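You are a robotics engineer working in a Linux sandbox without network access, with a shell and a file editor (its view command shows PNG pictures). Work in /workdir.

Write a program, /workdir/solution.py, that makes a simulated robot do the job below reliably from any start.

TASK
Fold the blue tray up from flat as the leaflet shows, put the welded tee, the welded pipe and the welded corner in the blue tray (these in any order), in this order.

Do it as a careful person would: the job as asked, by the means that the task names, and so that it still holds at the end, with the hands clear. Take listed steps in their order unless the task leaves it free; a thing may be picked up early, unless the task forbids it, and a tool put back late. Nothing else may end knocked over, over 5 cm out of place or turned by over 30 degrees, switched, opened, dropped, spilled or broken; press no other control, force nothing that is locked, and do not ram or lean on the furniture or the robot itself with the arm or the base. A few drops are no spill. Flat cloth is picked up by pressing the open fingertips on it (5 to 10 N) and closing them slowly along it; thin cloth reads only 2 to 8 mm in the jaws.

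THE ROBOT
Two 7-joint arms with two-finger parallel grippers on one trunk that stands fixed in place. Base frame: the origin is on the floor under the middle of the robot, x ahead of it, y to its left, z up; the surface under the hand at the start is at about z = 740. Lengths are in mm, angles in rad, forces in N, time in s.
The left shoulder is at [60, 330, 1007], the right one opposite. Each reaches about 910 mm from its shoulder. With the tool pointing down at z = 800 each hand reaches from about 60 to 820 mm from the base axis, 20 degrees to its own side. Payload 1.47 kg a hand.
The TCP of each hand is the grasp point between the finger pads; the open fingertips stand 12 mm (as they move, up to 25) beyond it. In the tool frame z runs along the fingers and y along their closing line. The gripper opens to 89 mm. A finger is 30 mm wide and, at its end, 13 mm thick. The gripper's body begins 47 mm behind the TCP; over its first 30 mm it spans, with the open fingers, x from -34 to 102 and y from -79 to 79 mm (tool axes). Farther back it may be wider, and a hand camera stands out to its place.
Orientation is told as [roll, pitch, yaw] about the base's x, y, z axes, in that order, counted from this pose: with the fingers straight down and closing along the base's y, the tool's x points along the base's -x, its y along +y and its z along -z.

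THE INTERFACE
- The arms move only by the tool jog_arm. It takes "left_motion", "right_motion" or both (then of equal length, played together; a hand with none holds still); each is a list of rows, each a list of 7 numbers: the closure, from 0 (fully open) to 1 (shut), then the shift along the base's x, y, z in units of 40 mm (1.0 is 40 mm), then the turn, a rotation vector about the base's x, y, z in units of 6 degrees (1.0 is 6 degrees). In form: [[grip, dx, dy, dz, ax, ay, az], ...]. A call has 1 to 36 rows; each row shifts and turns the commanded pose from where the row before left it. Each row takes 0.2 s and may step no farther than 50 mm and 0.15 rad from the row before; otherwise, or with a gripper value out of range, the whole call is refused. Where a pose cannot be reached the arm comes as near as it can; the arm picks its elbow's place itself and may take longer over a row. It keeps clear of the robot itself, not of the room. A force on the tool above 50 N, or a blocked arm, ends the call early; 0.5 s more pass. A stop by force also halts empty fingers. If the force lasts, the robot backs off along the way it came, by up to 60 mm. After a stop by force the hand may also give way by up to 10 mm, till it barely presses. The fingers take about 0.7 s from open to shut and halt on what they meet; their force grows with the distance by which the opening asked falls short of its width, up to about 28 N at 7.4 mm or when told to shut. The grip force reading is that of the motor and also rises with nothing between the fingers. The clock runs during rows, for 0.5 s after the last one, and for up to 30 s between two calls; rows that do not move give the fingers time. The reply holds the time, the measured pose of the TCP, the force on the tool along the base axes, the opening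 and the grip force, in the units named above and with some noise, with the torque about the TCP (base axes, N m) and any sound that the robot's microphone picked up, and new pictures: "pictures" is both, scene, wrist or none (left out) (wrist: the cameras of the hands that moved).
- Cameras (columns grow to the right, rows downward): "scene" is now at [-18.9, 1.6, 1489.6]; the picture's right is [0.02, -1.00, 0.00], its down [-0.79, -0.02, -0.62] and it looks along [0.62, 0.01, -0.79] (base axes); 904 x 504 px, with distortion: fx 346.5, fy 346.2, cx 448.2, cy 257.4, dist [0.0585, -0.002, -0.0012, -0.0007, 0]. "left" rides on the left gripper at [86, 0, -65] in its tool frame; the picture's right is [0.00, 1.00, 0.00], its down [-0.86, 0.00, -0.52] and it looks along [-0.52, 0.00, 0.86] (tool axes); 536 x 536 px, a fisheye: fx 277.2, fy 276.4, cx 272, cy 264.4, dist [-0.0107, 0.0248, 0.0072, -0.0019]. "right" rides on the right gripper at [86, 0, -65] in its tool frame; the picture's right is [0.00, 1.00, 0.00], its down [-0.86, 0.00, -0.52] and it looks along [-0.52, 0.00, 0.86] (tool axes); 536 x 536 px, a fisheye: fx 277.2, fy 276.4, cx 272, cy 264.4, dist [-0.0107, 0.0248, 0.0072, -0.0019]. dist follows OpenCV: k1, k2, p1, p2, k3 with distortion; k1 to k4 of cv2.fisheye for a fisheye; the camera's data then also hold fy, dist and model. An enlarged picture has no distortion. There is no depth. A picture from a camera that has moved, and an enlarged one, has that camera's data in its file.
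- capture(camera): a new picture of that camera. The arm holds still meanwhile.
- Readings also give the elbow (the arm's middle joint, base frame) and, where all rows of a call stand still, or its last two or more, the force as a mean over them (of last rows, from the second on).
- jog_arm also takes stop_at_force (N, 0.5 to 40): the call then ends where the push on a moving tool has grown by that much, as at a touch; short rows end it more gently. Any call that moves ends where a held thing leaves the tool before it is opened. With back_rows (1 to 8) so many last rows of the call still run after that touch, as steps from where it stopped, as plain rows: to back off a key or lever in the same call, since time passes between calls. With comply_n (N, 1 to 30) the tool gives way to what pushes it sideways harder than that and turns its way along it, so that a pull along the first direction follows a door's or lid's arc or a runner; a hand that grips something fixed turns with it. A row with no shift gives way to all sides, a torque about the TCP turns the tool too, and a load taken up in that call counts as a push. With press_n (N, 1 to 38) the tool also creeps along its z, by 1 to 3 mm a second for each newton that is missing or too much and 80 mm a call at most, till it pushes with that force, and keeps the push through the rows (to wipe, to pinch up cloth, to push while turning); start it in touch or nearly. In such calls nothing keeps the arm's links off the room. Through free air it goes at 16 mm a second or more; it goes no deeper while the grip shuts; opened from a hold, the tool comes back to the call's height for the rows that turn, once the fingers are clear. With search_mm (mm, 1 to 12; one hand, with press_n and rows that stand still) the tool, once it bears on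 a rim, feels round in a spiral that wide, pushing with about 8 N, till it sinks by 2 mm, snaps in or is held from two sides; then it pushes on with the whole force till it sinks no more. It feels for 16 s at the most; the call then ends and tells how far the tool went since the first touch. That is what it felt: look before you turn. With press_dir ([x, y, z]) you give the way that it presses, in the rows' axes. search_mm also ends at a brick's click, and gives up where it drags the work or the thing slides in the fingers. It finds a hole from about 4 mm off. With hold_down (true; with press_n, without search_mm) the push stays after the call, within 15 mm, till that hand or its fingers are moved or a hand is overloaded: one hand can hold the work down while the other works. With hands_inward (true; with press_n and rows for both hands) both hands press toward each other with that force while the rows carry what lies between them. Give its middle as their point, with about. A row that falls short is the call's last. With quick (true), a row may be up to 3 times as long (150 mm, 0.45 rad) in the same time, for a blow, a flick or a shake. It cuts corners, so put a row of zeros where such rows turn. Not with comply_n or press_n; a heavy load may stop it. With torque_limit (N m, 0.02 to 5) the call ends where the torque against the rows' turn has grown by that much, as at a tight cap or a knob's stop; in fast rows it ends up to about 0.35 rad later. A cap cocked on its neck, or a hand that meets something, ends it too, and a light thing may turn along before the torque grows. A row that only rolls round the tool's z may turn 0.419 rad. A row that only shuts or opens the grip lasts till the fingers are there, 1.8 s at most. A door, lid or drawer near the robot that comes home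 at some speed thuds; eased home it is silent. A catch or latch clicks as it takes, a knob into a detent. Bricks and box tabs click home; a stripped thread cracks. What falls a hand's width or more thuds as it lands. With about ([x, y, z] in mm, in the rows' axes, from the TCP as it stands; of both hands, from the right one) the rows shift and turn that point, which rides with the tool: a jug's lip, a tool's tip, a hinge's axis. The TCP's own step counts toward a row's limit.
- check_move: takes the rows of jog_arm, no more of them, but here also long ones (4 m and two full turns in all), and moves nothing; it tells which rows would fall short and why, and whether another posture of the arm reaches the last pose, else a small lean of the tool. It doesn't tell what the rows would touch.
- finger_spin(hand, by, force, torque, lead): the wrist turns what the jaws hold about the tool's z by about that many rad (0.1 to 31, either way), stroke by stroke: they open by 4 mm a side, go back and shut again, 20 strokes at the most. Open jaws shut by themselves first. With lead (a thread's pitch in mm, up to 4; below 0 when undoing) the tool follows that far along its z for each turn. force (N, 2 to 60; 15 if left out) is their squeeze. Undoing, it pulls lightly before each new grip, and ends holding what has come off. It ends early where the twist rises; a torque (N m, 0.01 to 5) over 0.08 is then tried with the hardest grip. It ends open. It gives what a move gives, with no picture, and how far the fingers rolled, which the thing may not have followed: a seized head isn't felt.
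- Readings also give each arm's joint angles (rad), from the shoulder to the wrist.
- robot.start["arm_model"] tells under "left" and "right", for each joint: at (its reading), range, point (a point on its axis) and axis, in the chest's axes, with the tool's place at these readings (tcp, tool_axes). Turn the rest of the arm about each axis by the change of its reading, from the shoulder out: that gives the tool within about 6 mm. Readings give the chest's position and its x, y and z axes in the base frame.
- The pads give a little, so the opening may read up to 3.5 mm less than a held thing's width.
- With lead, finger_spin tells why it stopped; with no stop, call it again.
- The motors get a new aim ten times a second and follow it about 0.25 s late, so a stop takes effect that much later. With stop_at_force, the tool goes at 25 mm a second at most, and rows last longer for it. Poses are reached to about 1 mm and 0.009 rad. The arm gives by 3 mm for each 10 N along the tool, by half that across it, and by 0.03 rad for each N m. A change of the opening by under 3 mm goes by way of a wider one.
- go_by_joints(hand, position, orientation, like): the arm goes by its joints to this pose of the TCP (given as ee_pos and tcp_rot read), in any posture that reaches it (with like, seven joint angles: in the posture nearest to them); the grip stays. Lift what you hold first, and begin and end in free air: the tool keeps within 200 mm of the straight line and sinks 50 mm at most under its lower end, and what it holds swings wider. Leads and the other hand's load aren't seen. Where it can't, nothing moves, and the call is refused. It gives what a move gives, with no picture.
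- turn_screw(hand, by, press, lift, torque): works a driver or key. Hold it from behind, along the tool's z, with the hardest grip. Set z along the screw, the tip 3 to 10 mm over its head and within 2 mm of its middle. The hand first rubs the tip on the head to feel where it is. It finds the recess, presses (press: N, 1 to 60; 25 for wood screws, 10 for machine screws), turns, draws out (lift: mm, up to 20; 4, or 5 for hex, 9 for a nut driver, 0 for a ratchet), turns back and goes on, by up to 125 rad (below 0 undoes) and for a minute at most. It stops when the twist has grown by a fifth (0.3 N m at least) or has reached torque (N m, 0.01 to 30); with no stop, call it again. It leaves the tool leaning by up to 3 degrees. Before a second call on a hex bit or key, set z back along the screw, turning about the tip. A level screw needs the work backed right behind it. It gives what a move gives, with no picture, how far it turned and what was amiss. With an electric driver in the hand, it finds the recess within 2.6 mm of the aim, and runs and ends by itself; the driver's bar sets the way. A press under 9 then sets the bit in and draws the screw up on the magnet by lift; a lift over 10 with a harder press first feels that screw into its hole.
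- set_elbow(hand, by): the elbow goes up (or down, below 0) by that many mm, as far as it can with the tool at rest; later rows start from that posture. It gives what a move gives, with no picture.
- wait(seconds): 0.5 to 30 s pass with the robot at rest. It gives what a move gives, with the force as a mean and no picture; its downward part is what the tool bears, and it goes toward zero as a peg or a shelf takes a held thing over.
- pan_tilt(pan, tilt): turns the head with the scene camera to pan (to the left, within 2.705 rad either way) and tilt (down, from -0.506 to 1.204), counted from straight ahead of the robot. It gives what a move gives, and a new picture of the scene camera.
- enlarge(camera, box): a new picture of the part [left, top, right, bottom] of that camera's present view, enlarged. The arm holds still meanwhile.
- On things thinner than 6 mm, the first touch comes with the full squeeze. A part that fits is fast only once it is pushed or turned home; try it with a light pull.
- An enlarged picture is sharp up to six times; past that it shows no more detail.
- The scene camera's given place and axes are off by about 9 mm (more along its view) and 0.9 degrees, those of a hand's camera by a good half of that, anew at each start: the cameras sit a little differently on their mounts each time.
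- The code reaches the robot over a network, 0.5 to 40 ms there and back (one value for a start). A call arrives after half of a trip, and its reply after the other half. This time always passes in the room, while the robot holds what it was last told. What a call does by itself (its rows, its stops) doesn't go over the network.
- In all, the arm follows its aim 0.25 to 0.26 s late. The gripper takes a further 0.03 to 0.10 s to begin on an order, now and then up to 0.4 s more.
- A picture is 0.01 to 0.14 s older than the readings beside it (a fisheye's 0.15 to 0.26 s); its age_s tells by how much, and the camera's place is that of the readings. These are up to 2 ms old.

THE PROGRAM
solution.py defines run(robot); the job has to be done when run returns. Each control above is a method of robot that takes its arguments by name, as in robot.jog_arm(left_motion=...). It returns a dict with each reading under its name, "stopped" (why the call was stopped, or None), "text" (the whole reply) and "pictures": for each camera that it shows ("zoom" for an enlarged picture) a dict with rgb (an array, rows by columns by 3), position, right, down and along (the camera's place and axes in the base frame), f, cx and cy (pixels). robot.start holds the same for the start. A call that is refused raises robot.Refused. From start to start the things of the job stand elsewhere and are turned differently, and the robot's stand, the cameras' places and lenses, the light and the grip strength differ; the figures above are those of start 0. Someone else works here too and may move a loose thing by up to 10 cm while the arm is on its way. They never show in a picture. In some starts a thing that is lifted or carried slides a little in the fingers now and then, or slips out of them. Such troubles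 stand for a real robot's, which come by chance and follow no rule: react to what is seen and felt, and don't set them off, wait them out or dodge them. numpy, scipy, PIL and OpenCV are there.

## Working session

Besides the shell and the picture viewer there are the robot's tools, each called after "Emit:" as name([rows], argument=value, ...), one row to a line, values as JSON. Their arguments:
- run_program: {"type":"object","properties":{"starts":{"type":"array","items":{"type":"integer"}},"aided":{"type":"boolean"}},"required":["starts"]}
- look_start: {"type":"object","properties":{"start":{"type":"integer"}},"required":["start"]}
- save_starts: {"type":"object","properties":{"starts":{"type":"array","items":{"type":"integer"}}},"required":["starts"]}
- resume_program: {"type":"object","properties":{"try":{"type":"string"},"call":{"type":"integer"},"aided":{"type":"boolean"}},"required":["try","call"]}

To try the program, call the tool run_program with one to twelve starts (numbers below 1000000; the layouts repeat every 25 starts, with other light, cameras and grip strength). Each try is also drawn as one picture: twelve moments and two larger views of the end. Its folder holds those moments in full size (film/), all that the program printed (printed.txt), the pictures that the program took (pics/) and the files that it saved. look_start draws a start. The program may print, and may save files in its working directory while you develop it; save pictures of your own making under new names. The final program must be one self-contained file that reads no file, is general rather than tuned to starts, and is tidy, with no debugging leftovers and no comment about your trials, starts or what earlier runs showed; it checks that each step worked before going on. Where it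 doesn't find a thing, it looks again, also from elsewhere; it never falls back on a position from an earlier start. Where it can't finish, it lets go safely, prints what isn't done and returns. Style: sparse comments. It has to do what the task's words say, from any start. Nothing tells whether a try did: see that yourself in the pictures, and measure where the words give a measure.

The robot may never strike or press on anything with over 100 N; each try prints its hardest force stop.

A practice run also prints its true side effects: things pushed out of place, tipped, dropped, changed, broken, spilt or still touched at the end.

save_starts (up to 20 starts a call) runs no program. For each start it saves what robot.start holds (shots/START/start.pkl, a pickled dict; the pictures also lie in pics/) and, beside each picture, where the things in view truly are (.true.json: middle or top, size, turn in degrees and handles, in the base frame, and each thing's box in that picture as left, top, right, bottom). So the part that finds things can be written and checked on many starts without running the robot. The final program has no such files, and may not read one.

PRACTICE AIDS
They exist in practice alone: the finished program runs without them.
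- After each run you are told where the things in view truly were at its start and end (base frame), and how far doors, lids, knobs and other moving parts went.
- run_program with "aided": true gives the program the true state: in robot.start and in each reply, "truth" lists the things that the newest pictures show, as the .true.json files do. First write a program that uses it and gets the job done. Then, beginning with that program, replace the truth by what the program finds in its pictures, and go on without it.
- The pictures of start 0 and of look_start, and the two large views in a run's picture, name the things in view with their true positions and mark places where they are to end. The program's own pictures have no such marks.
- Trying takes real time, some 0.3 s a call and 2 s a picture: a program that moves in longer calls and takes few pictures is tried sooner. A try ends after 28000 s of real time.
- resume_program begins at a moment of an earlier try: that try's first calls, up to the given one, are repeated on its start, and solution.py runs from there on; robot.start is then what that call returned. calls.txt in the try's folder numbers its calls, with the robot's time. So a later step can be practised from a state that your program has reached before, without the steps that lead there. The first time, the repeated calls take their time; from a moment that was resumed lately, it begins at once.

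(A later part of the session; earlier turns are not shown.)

```bash
cd /workdir/src; cat c_see.py c_eyes.py
```

```text
CAMERAS = ('scene', *HANDS)


def camera_axes(picture):
    return np.array([picture[key] for key in ('right', 'down', 'along')])


class View:
    """An undistorted picture of the place round a point, corrected by its camera's error: a turn and a shift."""

    def __init__(self, camera, picture, error, point, grain):
        self.camera, self.picture, self.grain = camera, picture, grain
        self.correct(error)
        self.pixel = (point - self.place) @ self.axes[2] / picture['f']
        self.shrink = self.pixel / grain
        rgb = cv2.GaussianBlur(picture['rgb'].astype(np.float32), (0, 0), 0.8)
        self.light = rgb.sum(axis=2) + 30
        self.tint = rgb[..., 2] - rgb[..., 0]
        self.blue = self.tint / self.light
        hue = self.tint / (self.light - 20)
        grey = (hue - min(np.percentile(hue, 15), -0.12) - 0.058) / 0.04
        self.bright = self.light / np.percentile(self.light[hue <= np.percentile(hue, 30)], 70)
        self.classes = {'blue': (self.blue - 0.1) / 0.05,
                        'wood': np.minimum(-grey, (self.bright - 0.66) / 0.1),
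                        'paper': np.minimum(grey, (self.bright - 0.8) / 0.1),
                        'steel': np.minimum(np.minimum(grey, (0.15 - hue) / 0.03), (0.95 - self.bright) / 0.1)}
        self.areas = {name: cv2.resize(np.clip(self.classes[name], -1, 1), None, None, self.shrink, self.shrink,
                                       cv2.INTER_AREA) for name in ('blue', 'steel')}

    def correct(self, error):
        self.axes = turn(np.radians(error[:3])) @ camera_axes(self.picture)
        self.place = self.picture['position'] + error[3:] @ self.axes

    def project(self, points):
        local = (points - self.place) @ self.axes.T
        centre = self.picture['cx'], self.picture['cy']
        return local[..., :2] / np.maximum(local[..., 2:], 1) * self.picture['f'] + centre

    def ground(self, pixel, height):
        """The point that a pixel shows, at that height over the table."""
        ray = vec(*(vec(*pixel) - (self.picture['cx'], self.picture['cy'])), self.picture['f']) @ self.axes
        return self.place + ray * (TABLE + height - self.place[2]) / ray[2]

    def silhouette(self, solids):
        mask = np.zeros(self.areas['blue'].shape, np.uint8)
        for solid in solids:
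            corners = np.int32(np.clip((self.project(solid) + 0.5) * self.shrink - 0.5, -3000, 3000) * 16)
            cv2.fillConvexPoly(mask, cv2.convexHull(corners), 1, shift=4)
        return mask

    @staticmethod
    def read(image, pixels):
        """The image at these pixels, NaN outside it."""
        values = map_coordinates(image, [pixels[..., 1].ravel(), pixels[..., 0].ravel()], order=1, cval=np.nan)
        return values.reshape(pixels.shape[:-1])


def rim_points(view, frames, names):
    """The rims of the faces that the panels turn to a camera: points, and the ways that their sides run and face."""
    points, runs, outs = [], [], []
    for name in names:
        (origin, axes), samples = frames[name], RIMS[name[0]]
        face = np.sign((view.place - origin) @ axes[2]) * CARD / 2
        points.append(origin + samples[:, :2] @ axes[:2] + face * axes[2])
        runs.append(samples[:, 2:] @ axes[:2])
        outs.append(samples[:, 2:] @ [-axes[1], axes[0]])
    return np.vstack(points), np.vstack(runs), np.vstack(outs)


def visible_rims(view, frames, names):
    """The rim points' pixels, their outward normals in the picture, and which of them no other panel hides."""
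    points, runs, outs = rim_points(view, frames, names)
    pixels = view.project(points)
    normals = (view.project(points + runs) - pixels)[:, ::-1] * (1, -1)
    normals /= norm(normals)[:, None] + 1e-9
    across = np.sum(normals * (view.project(points + outs) - pixels), axis=1) * view.pixel
    seen = np.abs(across) > 0.15
    for name, (origin, axes) in frames.items():
        eye, local = axes @ (view.place - origin), (points - origin) @ axes.T
        share = local[:, 2] / (local[:, 2] - eye[2] + 1e-9)
        hit = local[:, :2] + share[:, None] * (eye[:2] - local[:, :2])
        outline = np.array(OUTLINES[name[0]])
        seen &= ~((share > 0) & (share < 1) & np.all((hit > outline.min(0)) & (hit < outline.max(0)), axis=1))
    return pixels, normals * np.sign(across)[:, None], seen


def match_edges(tray, view, reach):
    """For the visible rim points, where the blue ends within so many mm: indices, pixels and normals."""
    frames = tray.panels()
    pixels, normals, seen = visible_rims(view, frames, frames)
    span = int(reach / view.pixel) + 2
    steps = np.arange(-span, span + 1.0)
    probes = pixels[:, None] + steps[:, None] * normals[:, None]
    blue, tint = np.clip(view.read(view.blue, probes), -0.05, 0.3), view.read(view.tint, probes)
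    drop, slope = np.nan_to_num(blue[:, :-2] - blue[:, 2:]), np.nan_to_num(tint[:, :-2] - tint[:, 2:])
    best = np.argmax((drop * np.abs(slope))[:, 1:-1] * (1 - 0.5 * np.abs(steps[2:-2]) / span), axis=1) + 1
    before, peak, after = (slope[np.arange(len(drop)), best + i] for i in (-1, 0, 1))
    offset = steps[best + 1] + np.clip(0.5 * (before - after) / np.minimum(before - 2 * peak + after, -1e-6), -1, 1)
    found = np.flatnonzero(seen & (drop.max(axis=1) > 0.05) & (peak > 0))
    return found, (pixels + offset[:, None] * normals)[found], normals[found]


def fit_tray(tray, views, errors=None, reaches=(6, 3, 1.5)):
    """Draws the model's rims onto the pictures' edges. Given the mounts' errors, it corrects those too."""
    cameras = list(errors or ())

    def apply(values):
        for view in views if errors else ():
            view.correct(values[3 + len(CREASES):].reshape(-1, 6)[cameras.index(view.camera)])
        return tray.shifted(values[:3]).bent(dict(zip(CREASES, values[3:])))

    def misfit(values):
        frames = apply(values).panels()
        gaps = [np.sum((view.project(rim_points(view, frames, frames)[0][found]) - pixels) * normals, axis=1) * view.pixel
                for view, (found, pixels, normals) in zip(views, matches)]
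        return np.r_[np.arcsinh(np.hstack(gaps) / (0.25 * reach)), (values - prior) / spread]

    prior = np.r_[0, 0, 0, [tray.bend[c] for c in CREASES], np.zeros(6 * len(cameras))]
    bends = [0.01 if c in tray.hidden() else 3 if c[0] == 'strip' else 8 for c in CREASES]
    spread = np.r_[50, 50, 20, bends, [0.6, 0.6, 0.6, 4, 4, 4] * len(cameras)]
    values = np.r_[prior[:3 + len(CREASES)], np.ravel([errors[c] for c in cameras])]
    for reach in reaches:
        matches = [match_edges(apply(values), view, reach) for view in views]
        values = least_squares(misfit, values, x_scale=spread, max_nfev=5).x
    for camera, error in zip(cameras, values[3 + len(CREASES):].reshape(-1, 6)):
        errors[camera] = error
    return apply(values)


def likeness(thing, views):
    """The area of the thing's own colour that its model covers, less the other area that it covers."""
    solids = thing.solids()
    return sum(cv2.sumElems(v.areas[thing.colour] * v.silhouette(solids))[0] * v.grain ** 2 for v in views)


def coverage(thing, views):
    """The share of the model's picture that has the thing's colour."""
    return np.mean(np.hstack([v.areas[thing.colour][v.silhouette(thing.solids()) > 0] > 0 for v in views] + [False]))


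def climb(thing, views, sizes):
    """Shifts and turns a model, by steps of these sizes, till it fits best."""
    best, steps = likeness(thing, views), np.diag([1, 1, 57 / thing.radius])
    for size in sizes:
        before = None
        while best != before:
            before = best
            for step in size * np.vstack([steps, -steps]):
                other = thing.shifted(step)
                score = likeness(other, views)
                if score > best:
                    thing, best = other, score
    return thing


def edge_evidence(tray, views, ear):
    """How many of an ear's free rim points lie on an edge of any kind, less a share of those that don't."""
    frames, evidence = tray.panels(), 0
    for view in views:
        pixels, normals, seen = visible_rims(view, frames, [ear])
        seen &= RIMS['ear'][:, 1] > 8
        probes = pixels[seen, None] + np.linspace(-3, 3, 5)[:, None] / view.pixel * normals[seen, None]
        layers = np.clip(view.read(view.blue, probes) / 0.2, 0, 1), np.log(view.read(view.light, probes))
        evidence += np.nansum(np.minimum(np.abs(np.diff(layers)).sum(axis=(0, 2)) / 0.6, 1) - 0.4)
    return evidence


def best_bend(tray, options, score, margin):
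    """The tray bent in the way that scores best; a change has to show clearly."""
    return max([tray] + [tray.bent(bend) for bend in options], key=lambda t: score(t) + margin * (t is tray))


def read_tray(tray, views):
    """Tries the panels at all their angles, one after the other, and then fits the whole."""
    def flap(end, outer, rest):
        strip = max(0, 0.5 * (rest - 25))
        return {('outer', end): outer, ('strip', end): strip, ('inner', end): rest - strip}

    for sign in SIGNS * 2:
        tray = climb(tray, views, (16, 8, 4, 2))
        tray = best_bend(tray, [{('wall', sign): a} for a in range(0, 112, 3)], lambda t: likeness(t, views), 300)
        flaps = [flap(sign, a, b) for a in range(0, 91, 6) for b in range(0, min(2 * a + 70, 181), 10)]
        tray = best_bend(tray, flaps, lambda t: likeness(t, views), 300)
    tray = fit_tray(tray.bent(dict.fromkeys(tray.hidden(), 90)), views, reaches=(6, 3))
    for ear in [c for c in CREASES if c[0] == 'ear' and tray.bend['wall', c[1]] > 45 and c not in tray.hidden()]:
        tray = best_bend(tray, [{ear: a} for a in range(0, 126, 3)], lambda t: edge_evidence(t, views, ear), 6)
    return fit_tray(tray, views, reaches=(3, 1.5))


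def read_part(names, point, views):
    """Which of the parts lies near a point, and how."""
    def merit(part):
        return likeness(part, views) * (1 if part.usual else 0.93)

    tries = []
    for name in names:
        for roll in PRISMS[name][2]:
            start = climb(Part(name, roll, *point[:2], 0), views, (8,))
            turned = [climb(start.shifted((0, 0, yaw)), views, (4,)) for yaw in range(0, 360, 45)]
            tries += [climb(part, views, (2, 1)) for part in sorted(turned, key=merit)[-2:]]
    return climb(max(tries, key=merit), views, (1, 0.5))


def read_contents(tray, view, expected):
    """The parts that a view from above shows in the tray, trying first those that were put there."""
    area = view.areas['steel']
    area[view.silhouette([np.array([tray.at(s * 62, e * 99, z) for s in SIGNS for e in SIGNS for z in (0, 30)])]) == 0] = -1
    found, expected = [], list(expected)
    while names := [name for name in PRISMS if all(name != part.name for part in found)]:
        if expected:
            part = climb(expected.pop(), [view], (8, 4, 2, 1))
            if coverage(part, [view]) < 0.33:
                continue
        else:
            row, column = np.unravel_index(np.argmax(cv2.blur(area, (25, 25))), area.shape)
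            part = read_part(names, view.ground(vec(column, row) / view.shrink, 20), [view])
            if coverage(part, [view]) < 0.4:
                break
        found.append(part)
        area[view.silhouette(part.solids()) > 0] = -0.3
    return found


def patches(mask, share):
    """Those patches of a mask that have at least a share of the largest one's area."""
    _, labels, stats, _ = cv2.connectedComponentsWithStats(cv2.morphologyEx(np.uint8(mask), cv2.MORPH_OPEN, np.ones((5, 5))))
    areas = np.r_[0, stats[1:, cv2.CC_STAT_AREA]]
    return (areas >= max(1, share * areas.max()))[labels]


class Table:
    """The table top's outline and the leaflet on it, from a wide view."""

    def __init__(self, view):
        grid = np.stack(np.meshgrid(np.arange(240, 1000, 2.0), np.arange(-700, 700, 2.0), TABLE), axis=-1)[:, :, 0]
        pixels = view.project(grid)
        self.outline = cv2.convexHull(np.float32(grid[patches(view.read(view.classes['wood'], pixels) > 0, 0.2)][:, :2]))
        on_top = cv2.fillConvexPoly(np.zeros(grid.shape[:2], np.uint8), np.int32((self.outline - grid[0, 0, :2]) / 2), 1)
        paper = grid[patches((view.read(view.classes['paper'], pixels) > 0) & (on_top > 0), 1)]
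        self.leaflet = None
        if len(paper) > 2000:
            def foot(yaw):
                local = paper @ rz(yaw)
                return local[local[:, 0] < np.percentile(local[:, 0], 0.1) + 8]

            yaw = max(np.arange(-45, 45, 0.5), key=lambda a: len(foot(a)))
            local = foot(yaw)
            self.leaflet = Leaflet(*(rz(yaw) @ vec(local[:, 0].min(), (local[:, 1].min() + local[:, 1].max()) / 2, 0))[:2], yaw)

    def margin(self, point):
        """How far inside the table's edge a point lies."""
        return cv2.pointPolygonTest(self.outline, (float(point[0]), float(point[1])), True)

    def front(self, y):
        return next(x for x in range(240, 1000) if self.margin((x, y)) > 0)

    def blobs(self, view, known):
        """The places on the table where a view shows steel that no known thing accounts for, the largest first."""
        size = np.ones([int(7 / view.grain) | 1] * 2)
        hidden = cv2.dilate(view.silhouette([solid for thing in known for solid in thing.solids()]), size)
        mask = cv2.morphologyEx(np.uint8((view.areas['steel'] > 0) & (hidden == 0)), cv2.MORPH_OPEN, size)
        _, _, stats, middles = cv2.connectedComponentsWithStats(mask)
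        areas = stats[:, cv2.CC_STAT_AREA] * view.grain ** 2
        places = [view.ground(middles[i] / view.shrink, 18) for i in np.argsort(-areas) if i and 100 < areas[i] < 12000]
        return [place for place in places if self.margin(place) > 5]


class Eyes:
    """Takes the pictures and keeps what is known of the cameras' errors."""

    def __init__(self, arms):
        self.arms = arms
        self.errors = {camera: np.zeros(6) for camera in CAMERAS}
        self.lenses = dict(arms.state['pictures'])
        self.mounts = {}
        for hand in HANDS:
            (place, rot), lens = arms.pose(hand), self.lenses[hand]
            self.mounts[hand] = (lens['position'] - place) @ rot, camera_axes(lens) @ rot

    def turn_head(self, pan, tilt):
        self.lenses.update(self.arms.call('pan_tilt', pan=pan, tilt=tilt)['pictures'])

    def zoom(self, camera, points, grain=2.0):
        """An enlarged view of the part of a camera's picture that holds these points."""
        lens = self.lenses[camera]
        place, axes = lens['position'], camera_axes(lens)
        if camera in HANDS:
            (origin, rot), (offset, axes) = self.arms.pose(camera), self.mounts[camera]
            place, axes = origin + rot @ offset, axes @ rot.T
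        local = (points - place) @ axes.T
        off_axis = norm(local[:, :2]) + 1e-6
        angle = np.minimum(np.arctan2(off_axis, local[:, 2]), 1.4)
        radius = lens['f'] * (angle if camera in HANDS else np.tan(angle))
        pixels = local[:, :2] * (radius / off_axis)[:, None] + (lens['cx'], lens['cy'])
        size = vec(*lens['rgb'].shape[1::-1])
        box = *np.clip(pixels.min(axis=0), 0, size - 40), *np.clip(pixels.max(axis=0), 40, size)
        picture = self.arms.call('enlarge', camera=camera, box=[int(v) for v in box])['pictures']['zoom']
        return View(camera, picture, self.errors[camera], points.mean(axis=0), grain)

    def around(self, camera, points, margin, grain=2.0):
        shifts = margin * np.vstack([np.eye(3), -np.eye(3)])
        return self.zoom(camera, np.vstack([np.vstack(points) + shift for shift in shifts]), grain)

    def wide(self, camera='scene'):
        return self.zoom(camera, np.array([(x, y, TABLE) for x in (310, 950) for y in (-620, 620)]))

    def search(self, tray):
        """Looks for the tray all over the table."""
        views = [self.wide()]
        tries = (tray.moved(x, y, yaw) for x in range(400, 800, 40) for y in range(-360, 361, 40) for yaw in range(-90, 90, 15))
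        return climb(max(tries, key=lambda t: likeness(t, views)), views, (16, 8, 4, 2))

    def measure(self, tray):
        """With both hands at rest: where the tray is and how it is bent, starting from what is expected."""
        for _ in range(4):
            views = [self.around(camera, tray.solids(), 35) for camera in CAMERAS]
            start, tray = tray, read_tray(tray, views)
            if coverage(tray, views) < 0.75:
                tray = self.search(start)
            elif norm(tray.centre - start.centre) < 25:
                return tray
        raise GiveUp('the tray is not to be seen')

    def calibrate(self, tray):
        """Looks at the flat blank from many sides and corrects the cameras so that their pictures agree."""
        views = [self.around(camera, tray.solids(), 25) for camera in CAMERAS]
        for hand in HANDS:
            side = SIDE[hand]
            middle = vec(min(tray.centre[0], 520), side * max(side * tray.centre[1], -40), TABLE + 210)
            for yaw in (10 * side, 110 * side):
                self.arms.move(hand, (middle - rz(yaw) @ vec(80, 0, 0) + (0, 60 * side, 0), rz(yaw) @ DOWN, 0), *STILL * 2)
                views.append(self.around(hand, tray.solids(), 25))
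            self.arms.rest(hand)
        return fit_tray(tray, views, self.errors, (25, 16, 10, 6, 3, 1.5, 1.5))

    def find_parts(self, table, known, names):
        """With both hands at rest: those of the named parts that lie on the table."""
        parts, names, checked = [], list(names), []
        for camera in CAMERAS:
            wide = self.wide(camera) if names else None
            while names and (places := [place for place in table.blobs(wide, known + parts)
                                        if all(norm(place - other) > 10 for other in checked)]):
                checked.append(place := places[0])
                views = [self.around(c, [place], 70, 0.8) for c in ('scene', nearer_hand(place))]
                part = read_part(names, place, views)
                if coverage(part, views) > 0.6 and all(norm(part.centre - p.centre) > 25 for p in parts):
                    parts.append(part)
                    names.remove(part.name)
        return parts
```

```bash
cd /workdir/src; cat z_dbg.py y_truth.py x_job.py x_run.py resume.py sub.py t_load.py; ls ../runs | tail -20; ls ../runs/072_start27
```

```text
import pickle as _pk, time as _time
np.set_printoptions(precision=1, suppress=True, linewidth=200)
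TRUTH = {}
_LOG = open('log.txt', 'w', buffering=1); _print = print
def print(*a, **k): _print(*a, **k, file=_LOG)
RECORD = []
_init = Arms.__init__
def _init2(self, robot):
    _init(self, robot)
    if 'arm_model' not in self.state: self.state['arm_model'] = _ARM
    _note(robot.start)
Arms.__init__ = _init2
def _note(r):
    for t in r.get('truth', []) or []: TRUTH[t['name'].replace('blue tray ', '')] = t
_call = Arms.call
def _call2(self, control, **a):
    r = _call(self, control, **a); _note(r); self.n = getattr(self, 'n', 0) + 1
    if r.get('stopped') and 'as much as was asked' not in r['stopped']: print('   STOP', self.n, r['stopped'][:160])
    if 'left_ee_pos' in r:
        for l in r['text'].split('\n'):
            if l and not l.startswith(('left_', 'right_', 'clock', 'chest', 'head', 'left joints', 'right joints', 'stopped in', 'stops so far')): print('  >', self.n, l[:200])
    return r
Arms.call = _call2
def record(tag, arms, pics):
    pics = {k: {**v, 'rgb': cv2.imencode('.png', v['rgb'])[1]} for k, v in pics.items()}
    _pk.dump(dict(tag=tag, n=arms.n, pics=pics, truth=dict(TRUTH), state={k: v for k, v in arms.state.items() if k not in ('pictures', 'truth')}), open('rec.pkl', 'ab'))
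_BOXES=[((-29,29),(-50,50),(-100,-47)),((-38,38),(-50,50),(-215,-100)),((-8,8),(-81,81),(-100,-36)),((68,104),(-16,16),(-104,-60)),((25,70),(-6,6),(-130,-90)),((-67,-30),(-22,22),(-145,-95)),((-15,15),(-14,14),(-47,24.5))]
_B=np.array(_BOXES,float)
_P=np.vstack([np.array(np.meshgrid(*[np.linspace(a,b,max(2,int((b-a)/12)+1)) for a,b in bx])).reshape(3,-1).T for bx in _BOXES])
def _gap(a,b):
    X=((_P@a[1].T+a[0])-b[0])@b[1]
    d=np.maximum(np.maximum(_B[None,:,:,0]-X[:,None],X[:,None]-_B[None,:,:,1]),0)
    return np.linalg.norm(d,axis=2).min()
_both=Arms.both
def _both2(s,ways,step=40,swing=.14,**kw):
    p={h:list(s.aim[h]) for h in HANDS}; m={h:s.rows(h,w,step,swing)[0] for h,w in ways.items()}; worst=1e9
    for i in range(max(len(v) for v in m.values())):
        for h,v in m.items():
            if i<len(v): p[h]=[p[h][0]+40*np.array(v[i][1:4]),turn(np.radians(6*np.array(v[i][4:])))@p[h][1]]
        if np.linalg.norm(p['left'][0]-p['right'][0])<330: worst=min(worst,_gap(p['left'],p['right']))
    if worst<12: print('   !! hand gap %.0f at'%worst,getattr(s,'n',0))
    if worst<3: raise RuntimeError('hands would meet')
    return _both(s,ways,step,swing,**kw)
Arms.both=_both2
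_ARM={'left': {'at': [0.68644, -0.26372, -0.24016, 1.9998, -0.06301, 1.39853, -2.67629], 'range': [[-3.05433, 3.05433], [-2.02458, 2.05949], [-3.05433, 3.05433], [-0.05236, 3.15905], [-3.05433, 3.05433], [-1.65806, 3.10669], [-3.05433, 3.05433]], 'point': [[60.0, 330.0, 0.0], [60.0, 330.0, 0.0], [0.9, 378.4, 282.9], [46.9, 356.8, 296.2], [362.6, 204.0, 313.6], [362.6, 204.0, 313.6], [430.5, 169.9, 216.6]], 'axis': [[0.0, 0.0, -1.0], [0.6337, 0.7736, 0.0], [0.2016, -0.1651, -0.9654], [0.4379, 0.8969, -0.062], [-0.8806, 0.4418, 0.1715], [0.4484, 0.8938, 0.0], [0.0, -0.0001, 1.0]], 'slides': [False, False, False, False, False, False, False], 'tcp': [430.5, 169.9, 66.8], 'tool_axes': [[-1.0, -0.0004, 0.0], [-0.0004, 1.0, 0.0001], [0.0, 0.0001, -1.0]]}, 'right': {'at': [1.4872, -0.42883, -0.88855, 2.05792, -0.3365, 1.37427, -2.4281], 'range': [[-3.05433, 3.05433], [-2.02458, 2.05949], [-3.05433, 3.05433], [-0.05236, 3.15905], [-3.05433, 3.05433], [-1.65806, 3.10669], [-3.05433, 3.05433]], 'point': [[60.0, -330.0, 0.0], [60.0, -330.0, 0.0], [49.8, -451.4, 266.5], [92.9, -424.8, 280.2], [374.5, -215.1, 285.6], [374.5, -215.1, 285.6], [432.2, -165.4, 188.7]], 'axis': [[0.0, 0.0, 1.0], [-0.9965, 0.0835, 0.0], [-0.0347, -0.4144, 0.9094], [-0.5693, 0.7561, 0.3228], [0.7421, 0.6416, -0.194], [-0.6542, 0.7563, -0.0012], [0.0017, -0.0001, -1.0]], 'slides': [False, False, False, False, False, False, False], 'tcp': [432.4, -165.4, 38.9], 'tool_axes': [[-1.0, 0.0003, -0.0017], [0.0003, 1.0, -0.0001], [0.0017, -0.0001, -1.0]]}}


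def true_tray(T=None):
    T = T or TRUTH
    b = T['blue tray']; t = Tray(*b['centre'][:2], wrap(b['yaw'] - 90, 180))
    for n, v in T.items():
        if 'now' not in v or not n.startswith(('left', 'right', 'front', 'back')): continue
        e = 1 if n.startswith('left') else -1; s = 1 if 'back' in n else -1
        if abs(wrap(b['yaw'] + 90 - t.yaw)) > 90: e, s = -e, -s
        k = ('ear', s, e) if 'ear' in n else ('outer', e) if 'outer' in n else ('inner', e) if 'inner' in n else ('strip', e) if 'top' in n else ('wall', s)
        t.bend[k] = v['now']
    return t
def show(t):
    b = t.bend
    return '%.1f %.1f %.1f W %.0f %.0f E+ %.0f %.0f E- %.0f %.0f F+ %.0f %.0f %.0f F- %.0f %.0f %.0f' % (*t.centre[:2], t.yaw, b['wall', 1], b['wall', -1], b['ear', 1, 1], b['ear', -1, 1], b['ear', 1, -1], b['ear', -1, -1], *[b[n, e] for e in SIGNS for n in ('outer', 'strip', 'inner')])

_zoom = Eyes.zoom
def _zoom2(s, cam, pts, grain=2.0):
    v = _zoom(s, cam, pts, grain); s.arms.state['errors'] = dict(s.errors); record('zoom', s.arms, {cam: v.picture}); return v
Eyes.zoom = _zoom2
def sp(p): return '%s/%s(%.0f %.0f %.0f)' % (p.name, p.roll, *p.centre[:2], p.yaw)
def _wrap(cls, name, after):
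    f = getattr(cls, name)
    def g(s, *a, **k):
        r = f(s, *a, **k); after(s, r, *a); return r
    g.__name__ = name; setattr(cls, name, g)
_wrap(Job, 'look', lambda s, r: print(s.arms.n, show(s.tray), ('| ' + show(true_tray())) if TRUTH else ''))
_wrap(Job, 'survey', lambda s, r: print('   parts', *[sp(p) for p in s.parts], 'front', s.table.front(40), 'leaflet %.0f %.0f %.1f' % (*s.table.leaflet.centre[:2], s.table.leaflet.yaw) if s.table.leaflet else None))
_wrap(Job, 'check_inside', lambda s, r: print('   inside', *[sp(p) for p in s.inside]))
_wrap(Eyes, 'calibrate', lambda s, r, t: print('   cal', {k: np.round(v, 2).tolist() for k, v in s.errors.items()}))
_att = Job.attempt
def _att2(s, step, *a):
    print('>>', s.arms.n, step.__name__, *[sp(x) if isinstance(x, Part) else x for x in a if isinstance(x, (str, int, Part, list))]); return _att(s, step, *a)
Job.attempt = _att2
_pick = pick
def pick(arms, hand, g):
    print('   pick', hand, sp(g.part), 'yaw %.0f lean %.0f w %.0f' % (g.yaw, g.lean, g.width)); _pick(arms, hand, g); print('   width', arms.width(hand))
_bring = bring
def bring(arms, hand, g, goal, floor):
    print('   to', sp(goal)); _bring(arms, hand, g, goal, floor)
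_run = run
def run(robot):
    import traceback, sys
    try: (MAIN or _run)(robot)
    except Exception: print(*traceback.format_exc().split('\n')[-8:], sep='\n')
    _print(open('log.txt').read()[-200:].split('\n')[-2])
MAIN = None
def resumed(robot, err, tray=None):
    s = robot.start
    r = robot.jog_arm(pictures='both', **{h + '_motion': [[closure(s[h + '_gripper_width']), 0, 0, 0, 0, 0, 0]] for h in HANDS})
    s.update(r); job = Job(robot)
    job.eyes.errors.update({k: np.array(v) for k, v in err.items()})
    if tray:
        x, y, yaw, *b = tray
        keys = [('wall', 1), ('wall', -1), ('ear', 1, 1), ('ear', -1, 1), ('ear', 1, -1), ('ear', -1, -1)] + [(n, e) for e in SIGNS for n in ('outer', 'strip', 'inner')]
        job.tray = Tray(x, y, yaw).bent(dict(zip(keys, b)))
    return job
SNAPS = []
def snap(job, pts, cams=('scene',), margin=60):
    for c in cams: SNAPS.append(job.eyes.around(c, pts, margin).picture['rgb'])
def sheet(cols=4, w=400, name='sheet.png'):
    ims = [cv2.resize(i, (w, w * 3 // 4), interpolation=cv2.INTER_AREA) for i in SNAPS]
    ims += [ims[0] * 0] * (-len(ims) % cols)
    cv2.imwrite(name, np.vstack([np.hstack(ims[k:k + cols]) for k in range(0, len(ims), cols)])[..., ::-1])
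WATCH = []; WHOLE = True
_mv = Arms.move
def _mv2(s, h, *way, **kw):
    if not WATCH or h != WATCH[0]: return _mv(s, h, *way, **kw)
    r = True
    for w in ([way] if WHOLE else [[x] for x in way]):
        r = _mv(s, h, *w, **kw)
        if w[0] is STILL[0] or s.pose(h)[0][2] > 860: continue
        s.call('capture', camera='scene'); e = SIDE[h]
        if TRUTH:
            b = true_tray()
            print('   ', s.n, len(SNAPS), 'p', s.pose(h)[0] - (0, 0, 740), s.force(h), 'w', s.width(h), '%.0f %.0f %.0f |' % (b.bend['outer', e], b.bend['strip', e], b.flap(e)), ' '.join('%.0f' % b.bend[k] for k in (('ear', 1, e), ('ear', -1, e), ('wall', 1), ('wall', -1))), '| %d %d %d' % (*b.centre[:2], b.yaw))
        if len(WATCH) > 1: WATCH[1]()
    return r
Arms.move = _mv2
_TR = open('trace.txt', 'w', buffering=1)
_call3 = Arms.call
def _call4(s, control, **a):
    r = _call3(s, control, **a)
    if control != 'enlarge' and 'left_ee_pos' in r:
        _print(s.n, control[:4], *['%s %s %s w%.1f' % (h[0], s.pose(h)[0] - (0, 0, 740), s.force(h), s.width(h)) for h in HANDS], '|', *[np.round(s.state[h + '_joint angles'], 1) for h in HANDS], file=_TR)
    return r
Arms.call = _call4
JOB = []
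_ji = Job.__init__
def _ji2(s, r): _ji(s, r); JOB.append(s)
Job.__init__ = _ji2
def shot(tag, pts, margin=60):
    for c in ('scene',): cv2.imwrite('shot_%d_%s.png' % (JOB[0].arms.n, tag), JOB[0].eyes.around(c, pts, margin).picture['rgb'][..., ::-1])
ERR = {'scene': [-0.09, -0.84, 0.69, 6.54, 0.14, -14.31], 'left': [-0.11, -0.53, 0.56, -0.29, 2.8, -3.94], 'right': [0.14, 0.07, 0.12, 4.9, -4.65, -5.99]}
def press_home(arms, tray, hand):
    arms.move(hand, pinch(arms, tray, hand, 52, 7), *STILL * 3, step=2)
    clicks = arms.clicks; e = SIDE[hand]
    for z in (44, 34, 24, 18):
        arms.move(hand, pinch(arms, tray, hand, z, 7), *STILL * 2, step=2)
    for w, dy, top in OPTS[hand]:
        print('try', w, dy)
        def P(z):
            p, r, g = pinch(arms, tray, hand, z, w); return p + tray.rot @ vec(0, SIDE[hand] * dy, 0), r, g
        arms.move(hand, P(20), *STILL * 4, step=2)
        for z in np.arange(12.5, -18, -2.5):
            arms.move(hand, P(z), *STILL * 2, step=2)
            arms.call('capture', camera='scene'); b = true_tray()
            print('   ', arms.pose(hand)[0] - (0, 0, 740), arms.force(hand), 'w', arms.width(hand), '%.1f %.1f %.1f |' % (b.bend['outer', e], b.bend['strip', e], b.flap(e)), ' '.join('%.1f' % b.bend[k] for k in (('ear', 1, e), ('ear', -1, e), ('wall', 1), ('wall', -1))), '| %d %d %d' % (*b.centre[:2], b.yaw), arms.clicks - clicks)
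            if arms.force(hand)[2] > top: break
        if arms.clicks > clicks: break
OPTS = {'left': [(12, 0, 30), (10.2, 0, 30), (9, 0, 30), (7, 0, 36)], 'right': [(0, 0, 36), (4, 0, 36), (7, 0, 36), (9, 0, 36)]}
def MAIN(robot):
    job = resumed(robot, ERR, (483.4, 45.0, 1.7, 76, 77, 90, 89, 94, 87, 0, 0, 0, 0, 0, 0))
    job.look()
    for _ in range(4):
        step, exp = job.next_fold(Counter())
        if not step: break
        job.attempt(*step); job.tray = job.tray.bent(exp); job.look()
import sys,glob
L=[l for l in open(glob.glob(f'/workdir/runs/{sys.argv[1]}*/log.txt')[0]) if l.startswith('   cal')]
print('ERR =',L[-1 if len(sys.argv)<4 else int(sys.argv[3])][7:].strip())
def sub(f,a,b):
    f='/workdir/src/'+f; s=open(f).read(); assert s.count(a)==1,(f,a,s.count(a)); open(f,'w').write(s.replace(a,b))
from rec import *
import time
for f in ('a_base.py','b_tray.py','c_see.py','y_truth.py'): exec(open('/workdir/src/'+f).read())
np.set_printoptions(precision=2,suppress=True,linewidth=200)
def undist(c):
    if c.get('model')!='fisheye': return c
    K=np.array([[c['f'],0,c['cx']],[0,c['fy'],c['cy']],[0,0,1]]); N=np.array([[260.,0,400],[0,260,400],[0,0,1]])
    return {**c,'rgb':cv2.fisheye.undistortImage(c['rgb'],K,np.array(c['dist']),Knew=N,new_size=(800,800)),'f':260.,'cx':400,'cy':400}
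def views(r,err,c=(520,40,740),g=2.): return [View(k,undist(p),err[k],vec(*c),g) for k,p in r['pics'].items()]
def draw(v,t,reach=1.5):
    im=v.picture['rgb'].copy(); fr=t.panels(); px,n,seen=visible_rims(v,fr,fr); found=match_edges(t,v,reach)[0]
    for i in np.flatnonzero(seen): cv2.circle(im,tuple(np.round(px[i]*16).astype(int)),16,(0,255,0) if i in found else (255,0,0),-1,cv2.LINE_AA,4)
    return im
058_start35
058_start36
059_start31
060_start26
060_start27
060_start35
061_start26
062_start26
063_start27
063_start30
063_start32
064_start30
065_start30
066_start27
067_start27
068_start27
069_start27
070_start27
071_start27
072_start27
calls.txt
film
film.png
log.txt
pics
printed.txt
rec.pkl
solution.py
trace.txt
```

View /workdir/start0/pics/000_scene.png

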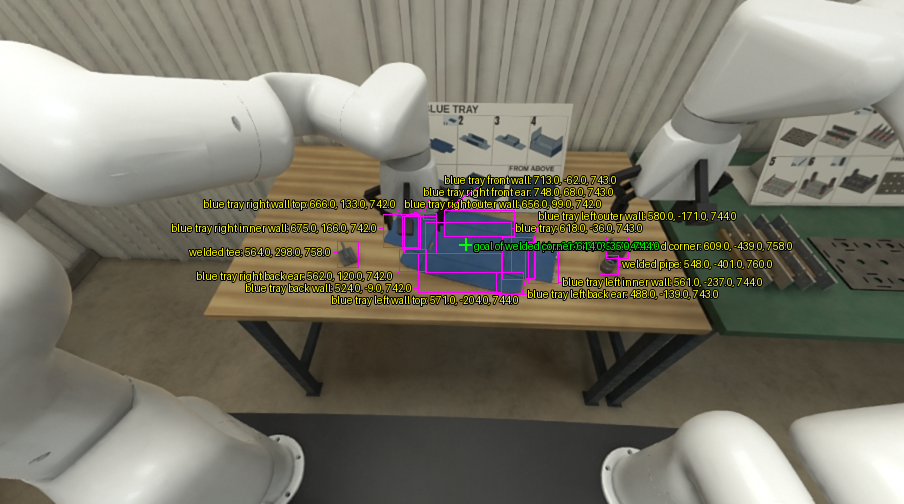

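```bash
cd /workdir; cat runs/072_start27/log.txt | cut -c1-170 | tail -80; diff <(sed -n '/^def press_home/,/^def leave_end/p' dev/sol_063.py) <(sed -n '/^def press_home/,/^def leave_end/p' src/d_fold.py); sed -n '/^def press_home/,/^def press_again/p' dev/sol_063.py
```

```text
3 484.9 42.2 1.5 W 77 76 E+ 89 88 E- 92 88 F+ -0 -0 -0 F- 0 -0 1 | 485.0 41.0 2.0 W 0 0 E+ 89 88 E- 0 0 F+ -0 0 -0 F- 0 0 -0
>> 3 prise_flaps 0
28 484.9 44.7 1.5 W 77 77 E+ 89 88 E- 92 88 F+ 1 1 12 F- 1 1 10 | 485.0 44.0 2.0 W 77 76 E+ 89 88 E- 91 90 F+ 0 -0 14 F- 0 -1 12
>> 28 tuck_walls left
50 484.1 44.2 1.7 W 82 81 E+ 89 88 E- 92 91 F+ 0 3 10 F- 1 2 10 | 484.0 43.0 2.0 W 82 81 E+ 89 88 E- 91 90 F+ 0 -0 14 F- 1 -1 12
>> 50 close_end left
try 12 0
    [477.4 148.9  44.8] [-1.5  1.5  7. ] w 12.9 90.4 52.9 265.6 | 90.0 90.0 92.1 91.4 | 484 46 2 0
    [477.4 148.9  44.3] [-3.4  3.6 12.3] w 12.9 90.4 53.7 265.7 | 90.0 90.0 92.1 91.4 | 484 46 2 0
    [477.6 148.8  43.1] [-4.6  4.8 17.2] w 12.9 90.4 59.6 265.8 | 90.0 90.0 92.1 91.3 | 484 46 2 0
    [477.4 148.4  42.8] [-3.8  5.4 22.7] w 13.3 90.3 65.2 265.7 | 89.9 89.9 92.1 91.3 | 484 46 2 0
    [477.4 148.4  42.4] [-5.5  7.6 27.5] w 13.3 90.2 66.3 265.6 | 89.8 89.8 92.1 91.3 | 484 46 2 0
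    [477.4 148.4  41.6] [-6.3 10.2 36.8] w 13.3 90.1 67.9 265.4 | 89.7 89.7 92.1 91.3 | 484 46 2 0
try 10.2 0
    [477.5 149.3  44.2] [-2.6  4.1  5.7] w 11.2 90.4 61.7 268.0 | 90.0 90.0 92.1 91.4 | 484 46 2 0
    [477.4 149.4  43.5] [-2.4  3.3 10.7] w 11.2 90.4 64.1 268.0 | 90.0 90.0 92.1 91.4 | 484 46 2 0
    [477.4 149.3  43.1] [-4.3  6.9 17. ] w 11.4 90.4 64.8 267.8 | 89.9 89.9 92.1 91.4 | 484 45 2 0
    [477.6 149.   42.8] [-5.1  7.  21.8] w 11.4 90.3 65.5 267.6 | 89.9 89.9 92.1 91.4 | 484 45 2 0
    [477.6 148.8  42.4] [-6.   9.1 28. ] w 11.4 90.2 66.6 267.4 | 89.8 89.8 92.1 91.3 | 484 45 2 0
    [477.6 148.6  41.9] [-6.4 10.8 33.1] w 12.0 90.1 67.8 267.2 | 89.7 89.7 92.1 91.3 | 484 45 2 0
try 9 0
    [478.2 149.3  42.6] [-0.7  3.6  1.3] w 9.6 90.1 67.1 270.0 | 89.7 89.7 92.1 91.3 | 484 44 1 0
    [478.4 149.3  42.2] [1.3 3.6 6.9] w 9.6 90.1 67.1 270.0 | 89.7 89.7 92.1 91.3 | 484 44 1 0
    [478.4 149.2  42.1] [-0.1  6.1 13.3] w 9.6 90.1 67.1 270.0 | 89.7 89.7 92.1 91.3 | 484 44 1 0
    [478.4 149.1  42.1] [-3.   7.4 19.1] w 9.6 90.1 67.1 270.0 | 89.7 89.7 92.1 91.3 | 484 44 1 0
    [478.2 149.   42.1] [-4.   8.8 24.7] w 9.6 90.1 67.2 270.0 | 89.7 89.7 92.1 91.3 | 484 44 1 0
    [478.3 148.9  42. ] [-5.8 11.3 31.9] w 9.6 90.1 67.7 270.1 | 89.7 89.7 92.1 91.3 | 484 44 1 0
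try 7 0
    [477.4 149.3  43. ] [-0.1  3.1  0.4] w 9.7 90.1 67.1 270.0 | 89.7 89.7 92.1 91.3 | 484 44 1 0
    [478.  149.4  42.4] [0.  2.7 4. ] w 9.7 90.1 67.1 270.0 | 89.7 89.7 92.1 91.3 | 484 44 1 0
    [478.  149.3  42.4] [-3.1  6.2 11. ] w 9.7 90.1 67.1 270.0 | 89.7 89.7 92.1 91.3 | 484 44 1 0
    [478.1 149.2  42.3] [-4.4  8.2 19.2] w 9.7 90.1 67.1 270.0 | 89.7 89.7 92.1 91.3 | 484 44 1 0
    [478.1 149.1  42.3] [-5.9  9.6 25.3] w 9.7 90.1 67.3 270.1 | 89.7 89.7 92.1 91.3 | 484 44 1 0
    [478.2 149.   42.2] [-7.1 11.4 29.8] w 9.7 90.1 67.6 270.1 | 89.7 89.7 92.1 91.3 | 484 44 1 0
    [478.5 148.6  42.1] [-7.3 14.2 37.9] w 9.7 90.1 68.1 270.0 | 89.7 89.7 92.1 91.3 | 484 44 1 0
   STOP 129 stopped in row 2 (right hand): the held thing left the tool; the commanded pose is now the measured one
139 483.4 46.8 1.6 W 82 81 E+ 89 91 E- 89 88 F+ 52 44 71 F- 1 1 10 | 484.0 46.0 2.0 W 83 81 E+ 89 89 E- 89 86 F+ 52 37 78 F- 1 -0 12
>> 139 close_end left
   STOP 152 stopped in row 6 (left hand): the held thing left the tool; the commanded pose is now the measured one
try 12 0
    [476.2 150.8  44. ] [-2.   0.5  7.6] w 12.1 90.2 58.2 266.4 | 89.8 89.8 92.1 89.8 | 485 47 0 0
    [475.9 150.6  43.1] [-1.6  1.2 12.4] w 12.3 89.9 65.5 266.3 | 89.6 89.6 92.1 89.8 | 485 47 0 0
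    [476.  150.6  42.4] [-1.9  1.9 14.8] w 12.3 89.7 70.3 266.1 | 89.6 89.6 92.1 89.8 | 485 47 0 0
    [475.9 150.4  42.1] [-3.1  4.5 22.1] w 12.3 89.9 69.9 266.3 | 89.6 89.6 92.1 89.7 | 486 47 0 0
    [476.3 149.9  42. ] [-5.1  6.6 27.4] w 12.7 90.2 69.6 266.5 | 89.8 89.8 92.1 89.7 | 486 47 0 0
    [476.4 149.6  41.8] [-6.9  8.2 33.1] w 12.7 90.4 69.5 266.8 | 90.0 90.0 92.1 89.7 | 486 47 0 0
try 10.2 0
    [476.6 151.   43.9] [-0.1  3.5  4.4] w 10.9 90.4 63.3 268.7 | 90.0 90.0 92.1 89.7 | 486 47 0 0
    [476.5 150.7  43.3] [-2.3  3.3  9.1] w 10.9 90.4 66.5 268.5 | 90.0 90.0 92.1 89.7 | 486 47 0 0
    [476.4 150.6  42.4] [-4.1  6.  15.9] w 11.3 90.4 69.5 268.2 | 90.0 90.0 92.1 89.7 | 486 47 0 0
   STOP 181 stopped in row 4 (left hand): the held thing left the tool; the commanded pose is now the measured one
    [476.9 150.   42.4] [-5.2  4.3 25. ] w 11.2 90.2 69.8 268.1 | 89.8 89.8 92.1 88.3 | 486 46 0 0
    [476.9 149.7  42.2] [-6.6  7.3 32.6] w 11.2 90.4 69.4 268.3 | 90.0 90.0 92.1 88.2 | 486 46 0 0
try 9 0
    [477.4 151.3  43.8] [-2.8  4.1 10.1] w 10.0 90.4 68.2 270.3 | 90.0 90.0 92.1 88.2 | 486 47 0 0
    [477.7 151.1  43.1] [-3.5  3.5 11.7] w 10.4 90.4 73.6 270.3 | 90.0 90.0 92.1 88.2 | 486 47 0 0
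  > 191 heard: click, click
    [477.6 150.7  41.8] [-4.   4.3 18.1] w 10.4 90.3 80.3 270.2 | 89.9 89.9 92.1 88.2 | 486 47 0 2
   STOP 193 stopped in row 3 (left hand): the held thing left the tool; the commanded pose is now the measured one
   STOP 194 stopped in row 5 (left hand): the held thing left the tool; the commanded pose is now the measured one
    [477.9 150.   41.1] [-1.9  3.6 22.7] w 10.0 90.4 80.9 270.7 | 90.0 90.0 92.1 88.2 | 486 46 0 2
    [478.  149.8  40.3] [-2.5  5.2 27.2] w 10.4 90.4 85.7 270.8 | 90.0 90.0 92.1 88.2 | 486 46 0 2
    [478.1 149.7  40.1] [-3.2  5.1 30.3] w 10.4 90.4 86.0 270.8 | 90.0 90.0 92.1 88.1 | 486 46 0 2
214 486.4 45.8 -0.2 W 87 88 E+ 90 90 E- 91 84 F+ 89 90 90 F- -0 2 11 | 486.0 45.0 0.0 W 86 88 E+ 90 90 E- 89 82 F+ 90 85 95 F- 0 -0 12
2,4c2,4
<     """With the end wall lightly between the fingers: slides down it till the palm presses the tabs in."""
<     arms.move(hand, pinch(arms, tray, hand, 52, 7), *STILL * 3, step=2)
<     clicks = arms.clicks
---
>     """Slides the fingers down the end wall till the palm presses the tabs in; they ease as the load grows."""
>     width, clicks = 7, arms.clicks
>     arms.move(hand, pinch(arms, tray, hand, 52, width), *STILL * 3, step=2)
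6,7c6,8
<         arms.move(hand, pinch(arms, tray, hand, z, 7), *STILL * 2, step=2)
<         if arms.force(hand)[2] > (32 if arms.clicks >= clicks + 2 else 39):
---
>         arms.move(hand, pinch(arms, tray, hand, z, width), *STILL * 2, step=2)
>         load, home = arms.force(hand)[2], arms.clicks >= clicks + 2
>         if load > (32 if home else 39):
8a10,11
>         if z < 15 and not home:
>             width = max(width, 13.5 if load > 28 else 10.2 if load > 19 else 0)
def press_home(arms, tray, hand):
    """With the end wall lightly between the fingers: slides down it till the palm presses the tabs in."""
    arms.move(hand, pinch(arms, tray, hand, 52, 7), *STILL * 3, step=2)
    clicks = arms.clicks
    for z in (44, 34, 24, 18, *np.arange(15, -18, -2.5)):
        arms.move(hand, pinch(arms, tray, hand, z, 7), *STILL * 2, step=2)
        if arms.force(hand)[2] > (32 if arms.clicks >= clicks + 2 else 39):
            break


def leave_end(arms, hand):
    arms.move(hand, (None, None, min(0.8, arms.grip[hand])), *STILL * 3)
    arms.move(hand, (arms.aim[hand][0] + UP * 20, None, None), (None, None, min(0.5, arms.grip[hand])), *STILL * 3, step=10)
    arms.move(hand, (arms.aim[hand][0] + UP * 120, None, None))


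def press_again(arms, tray, hand):
```

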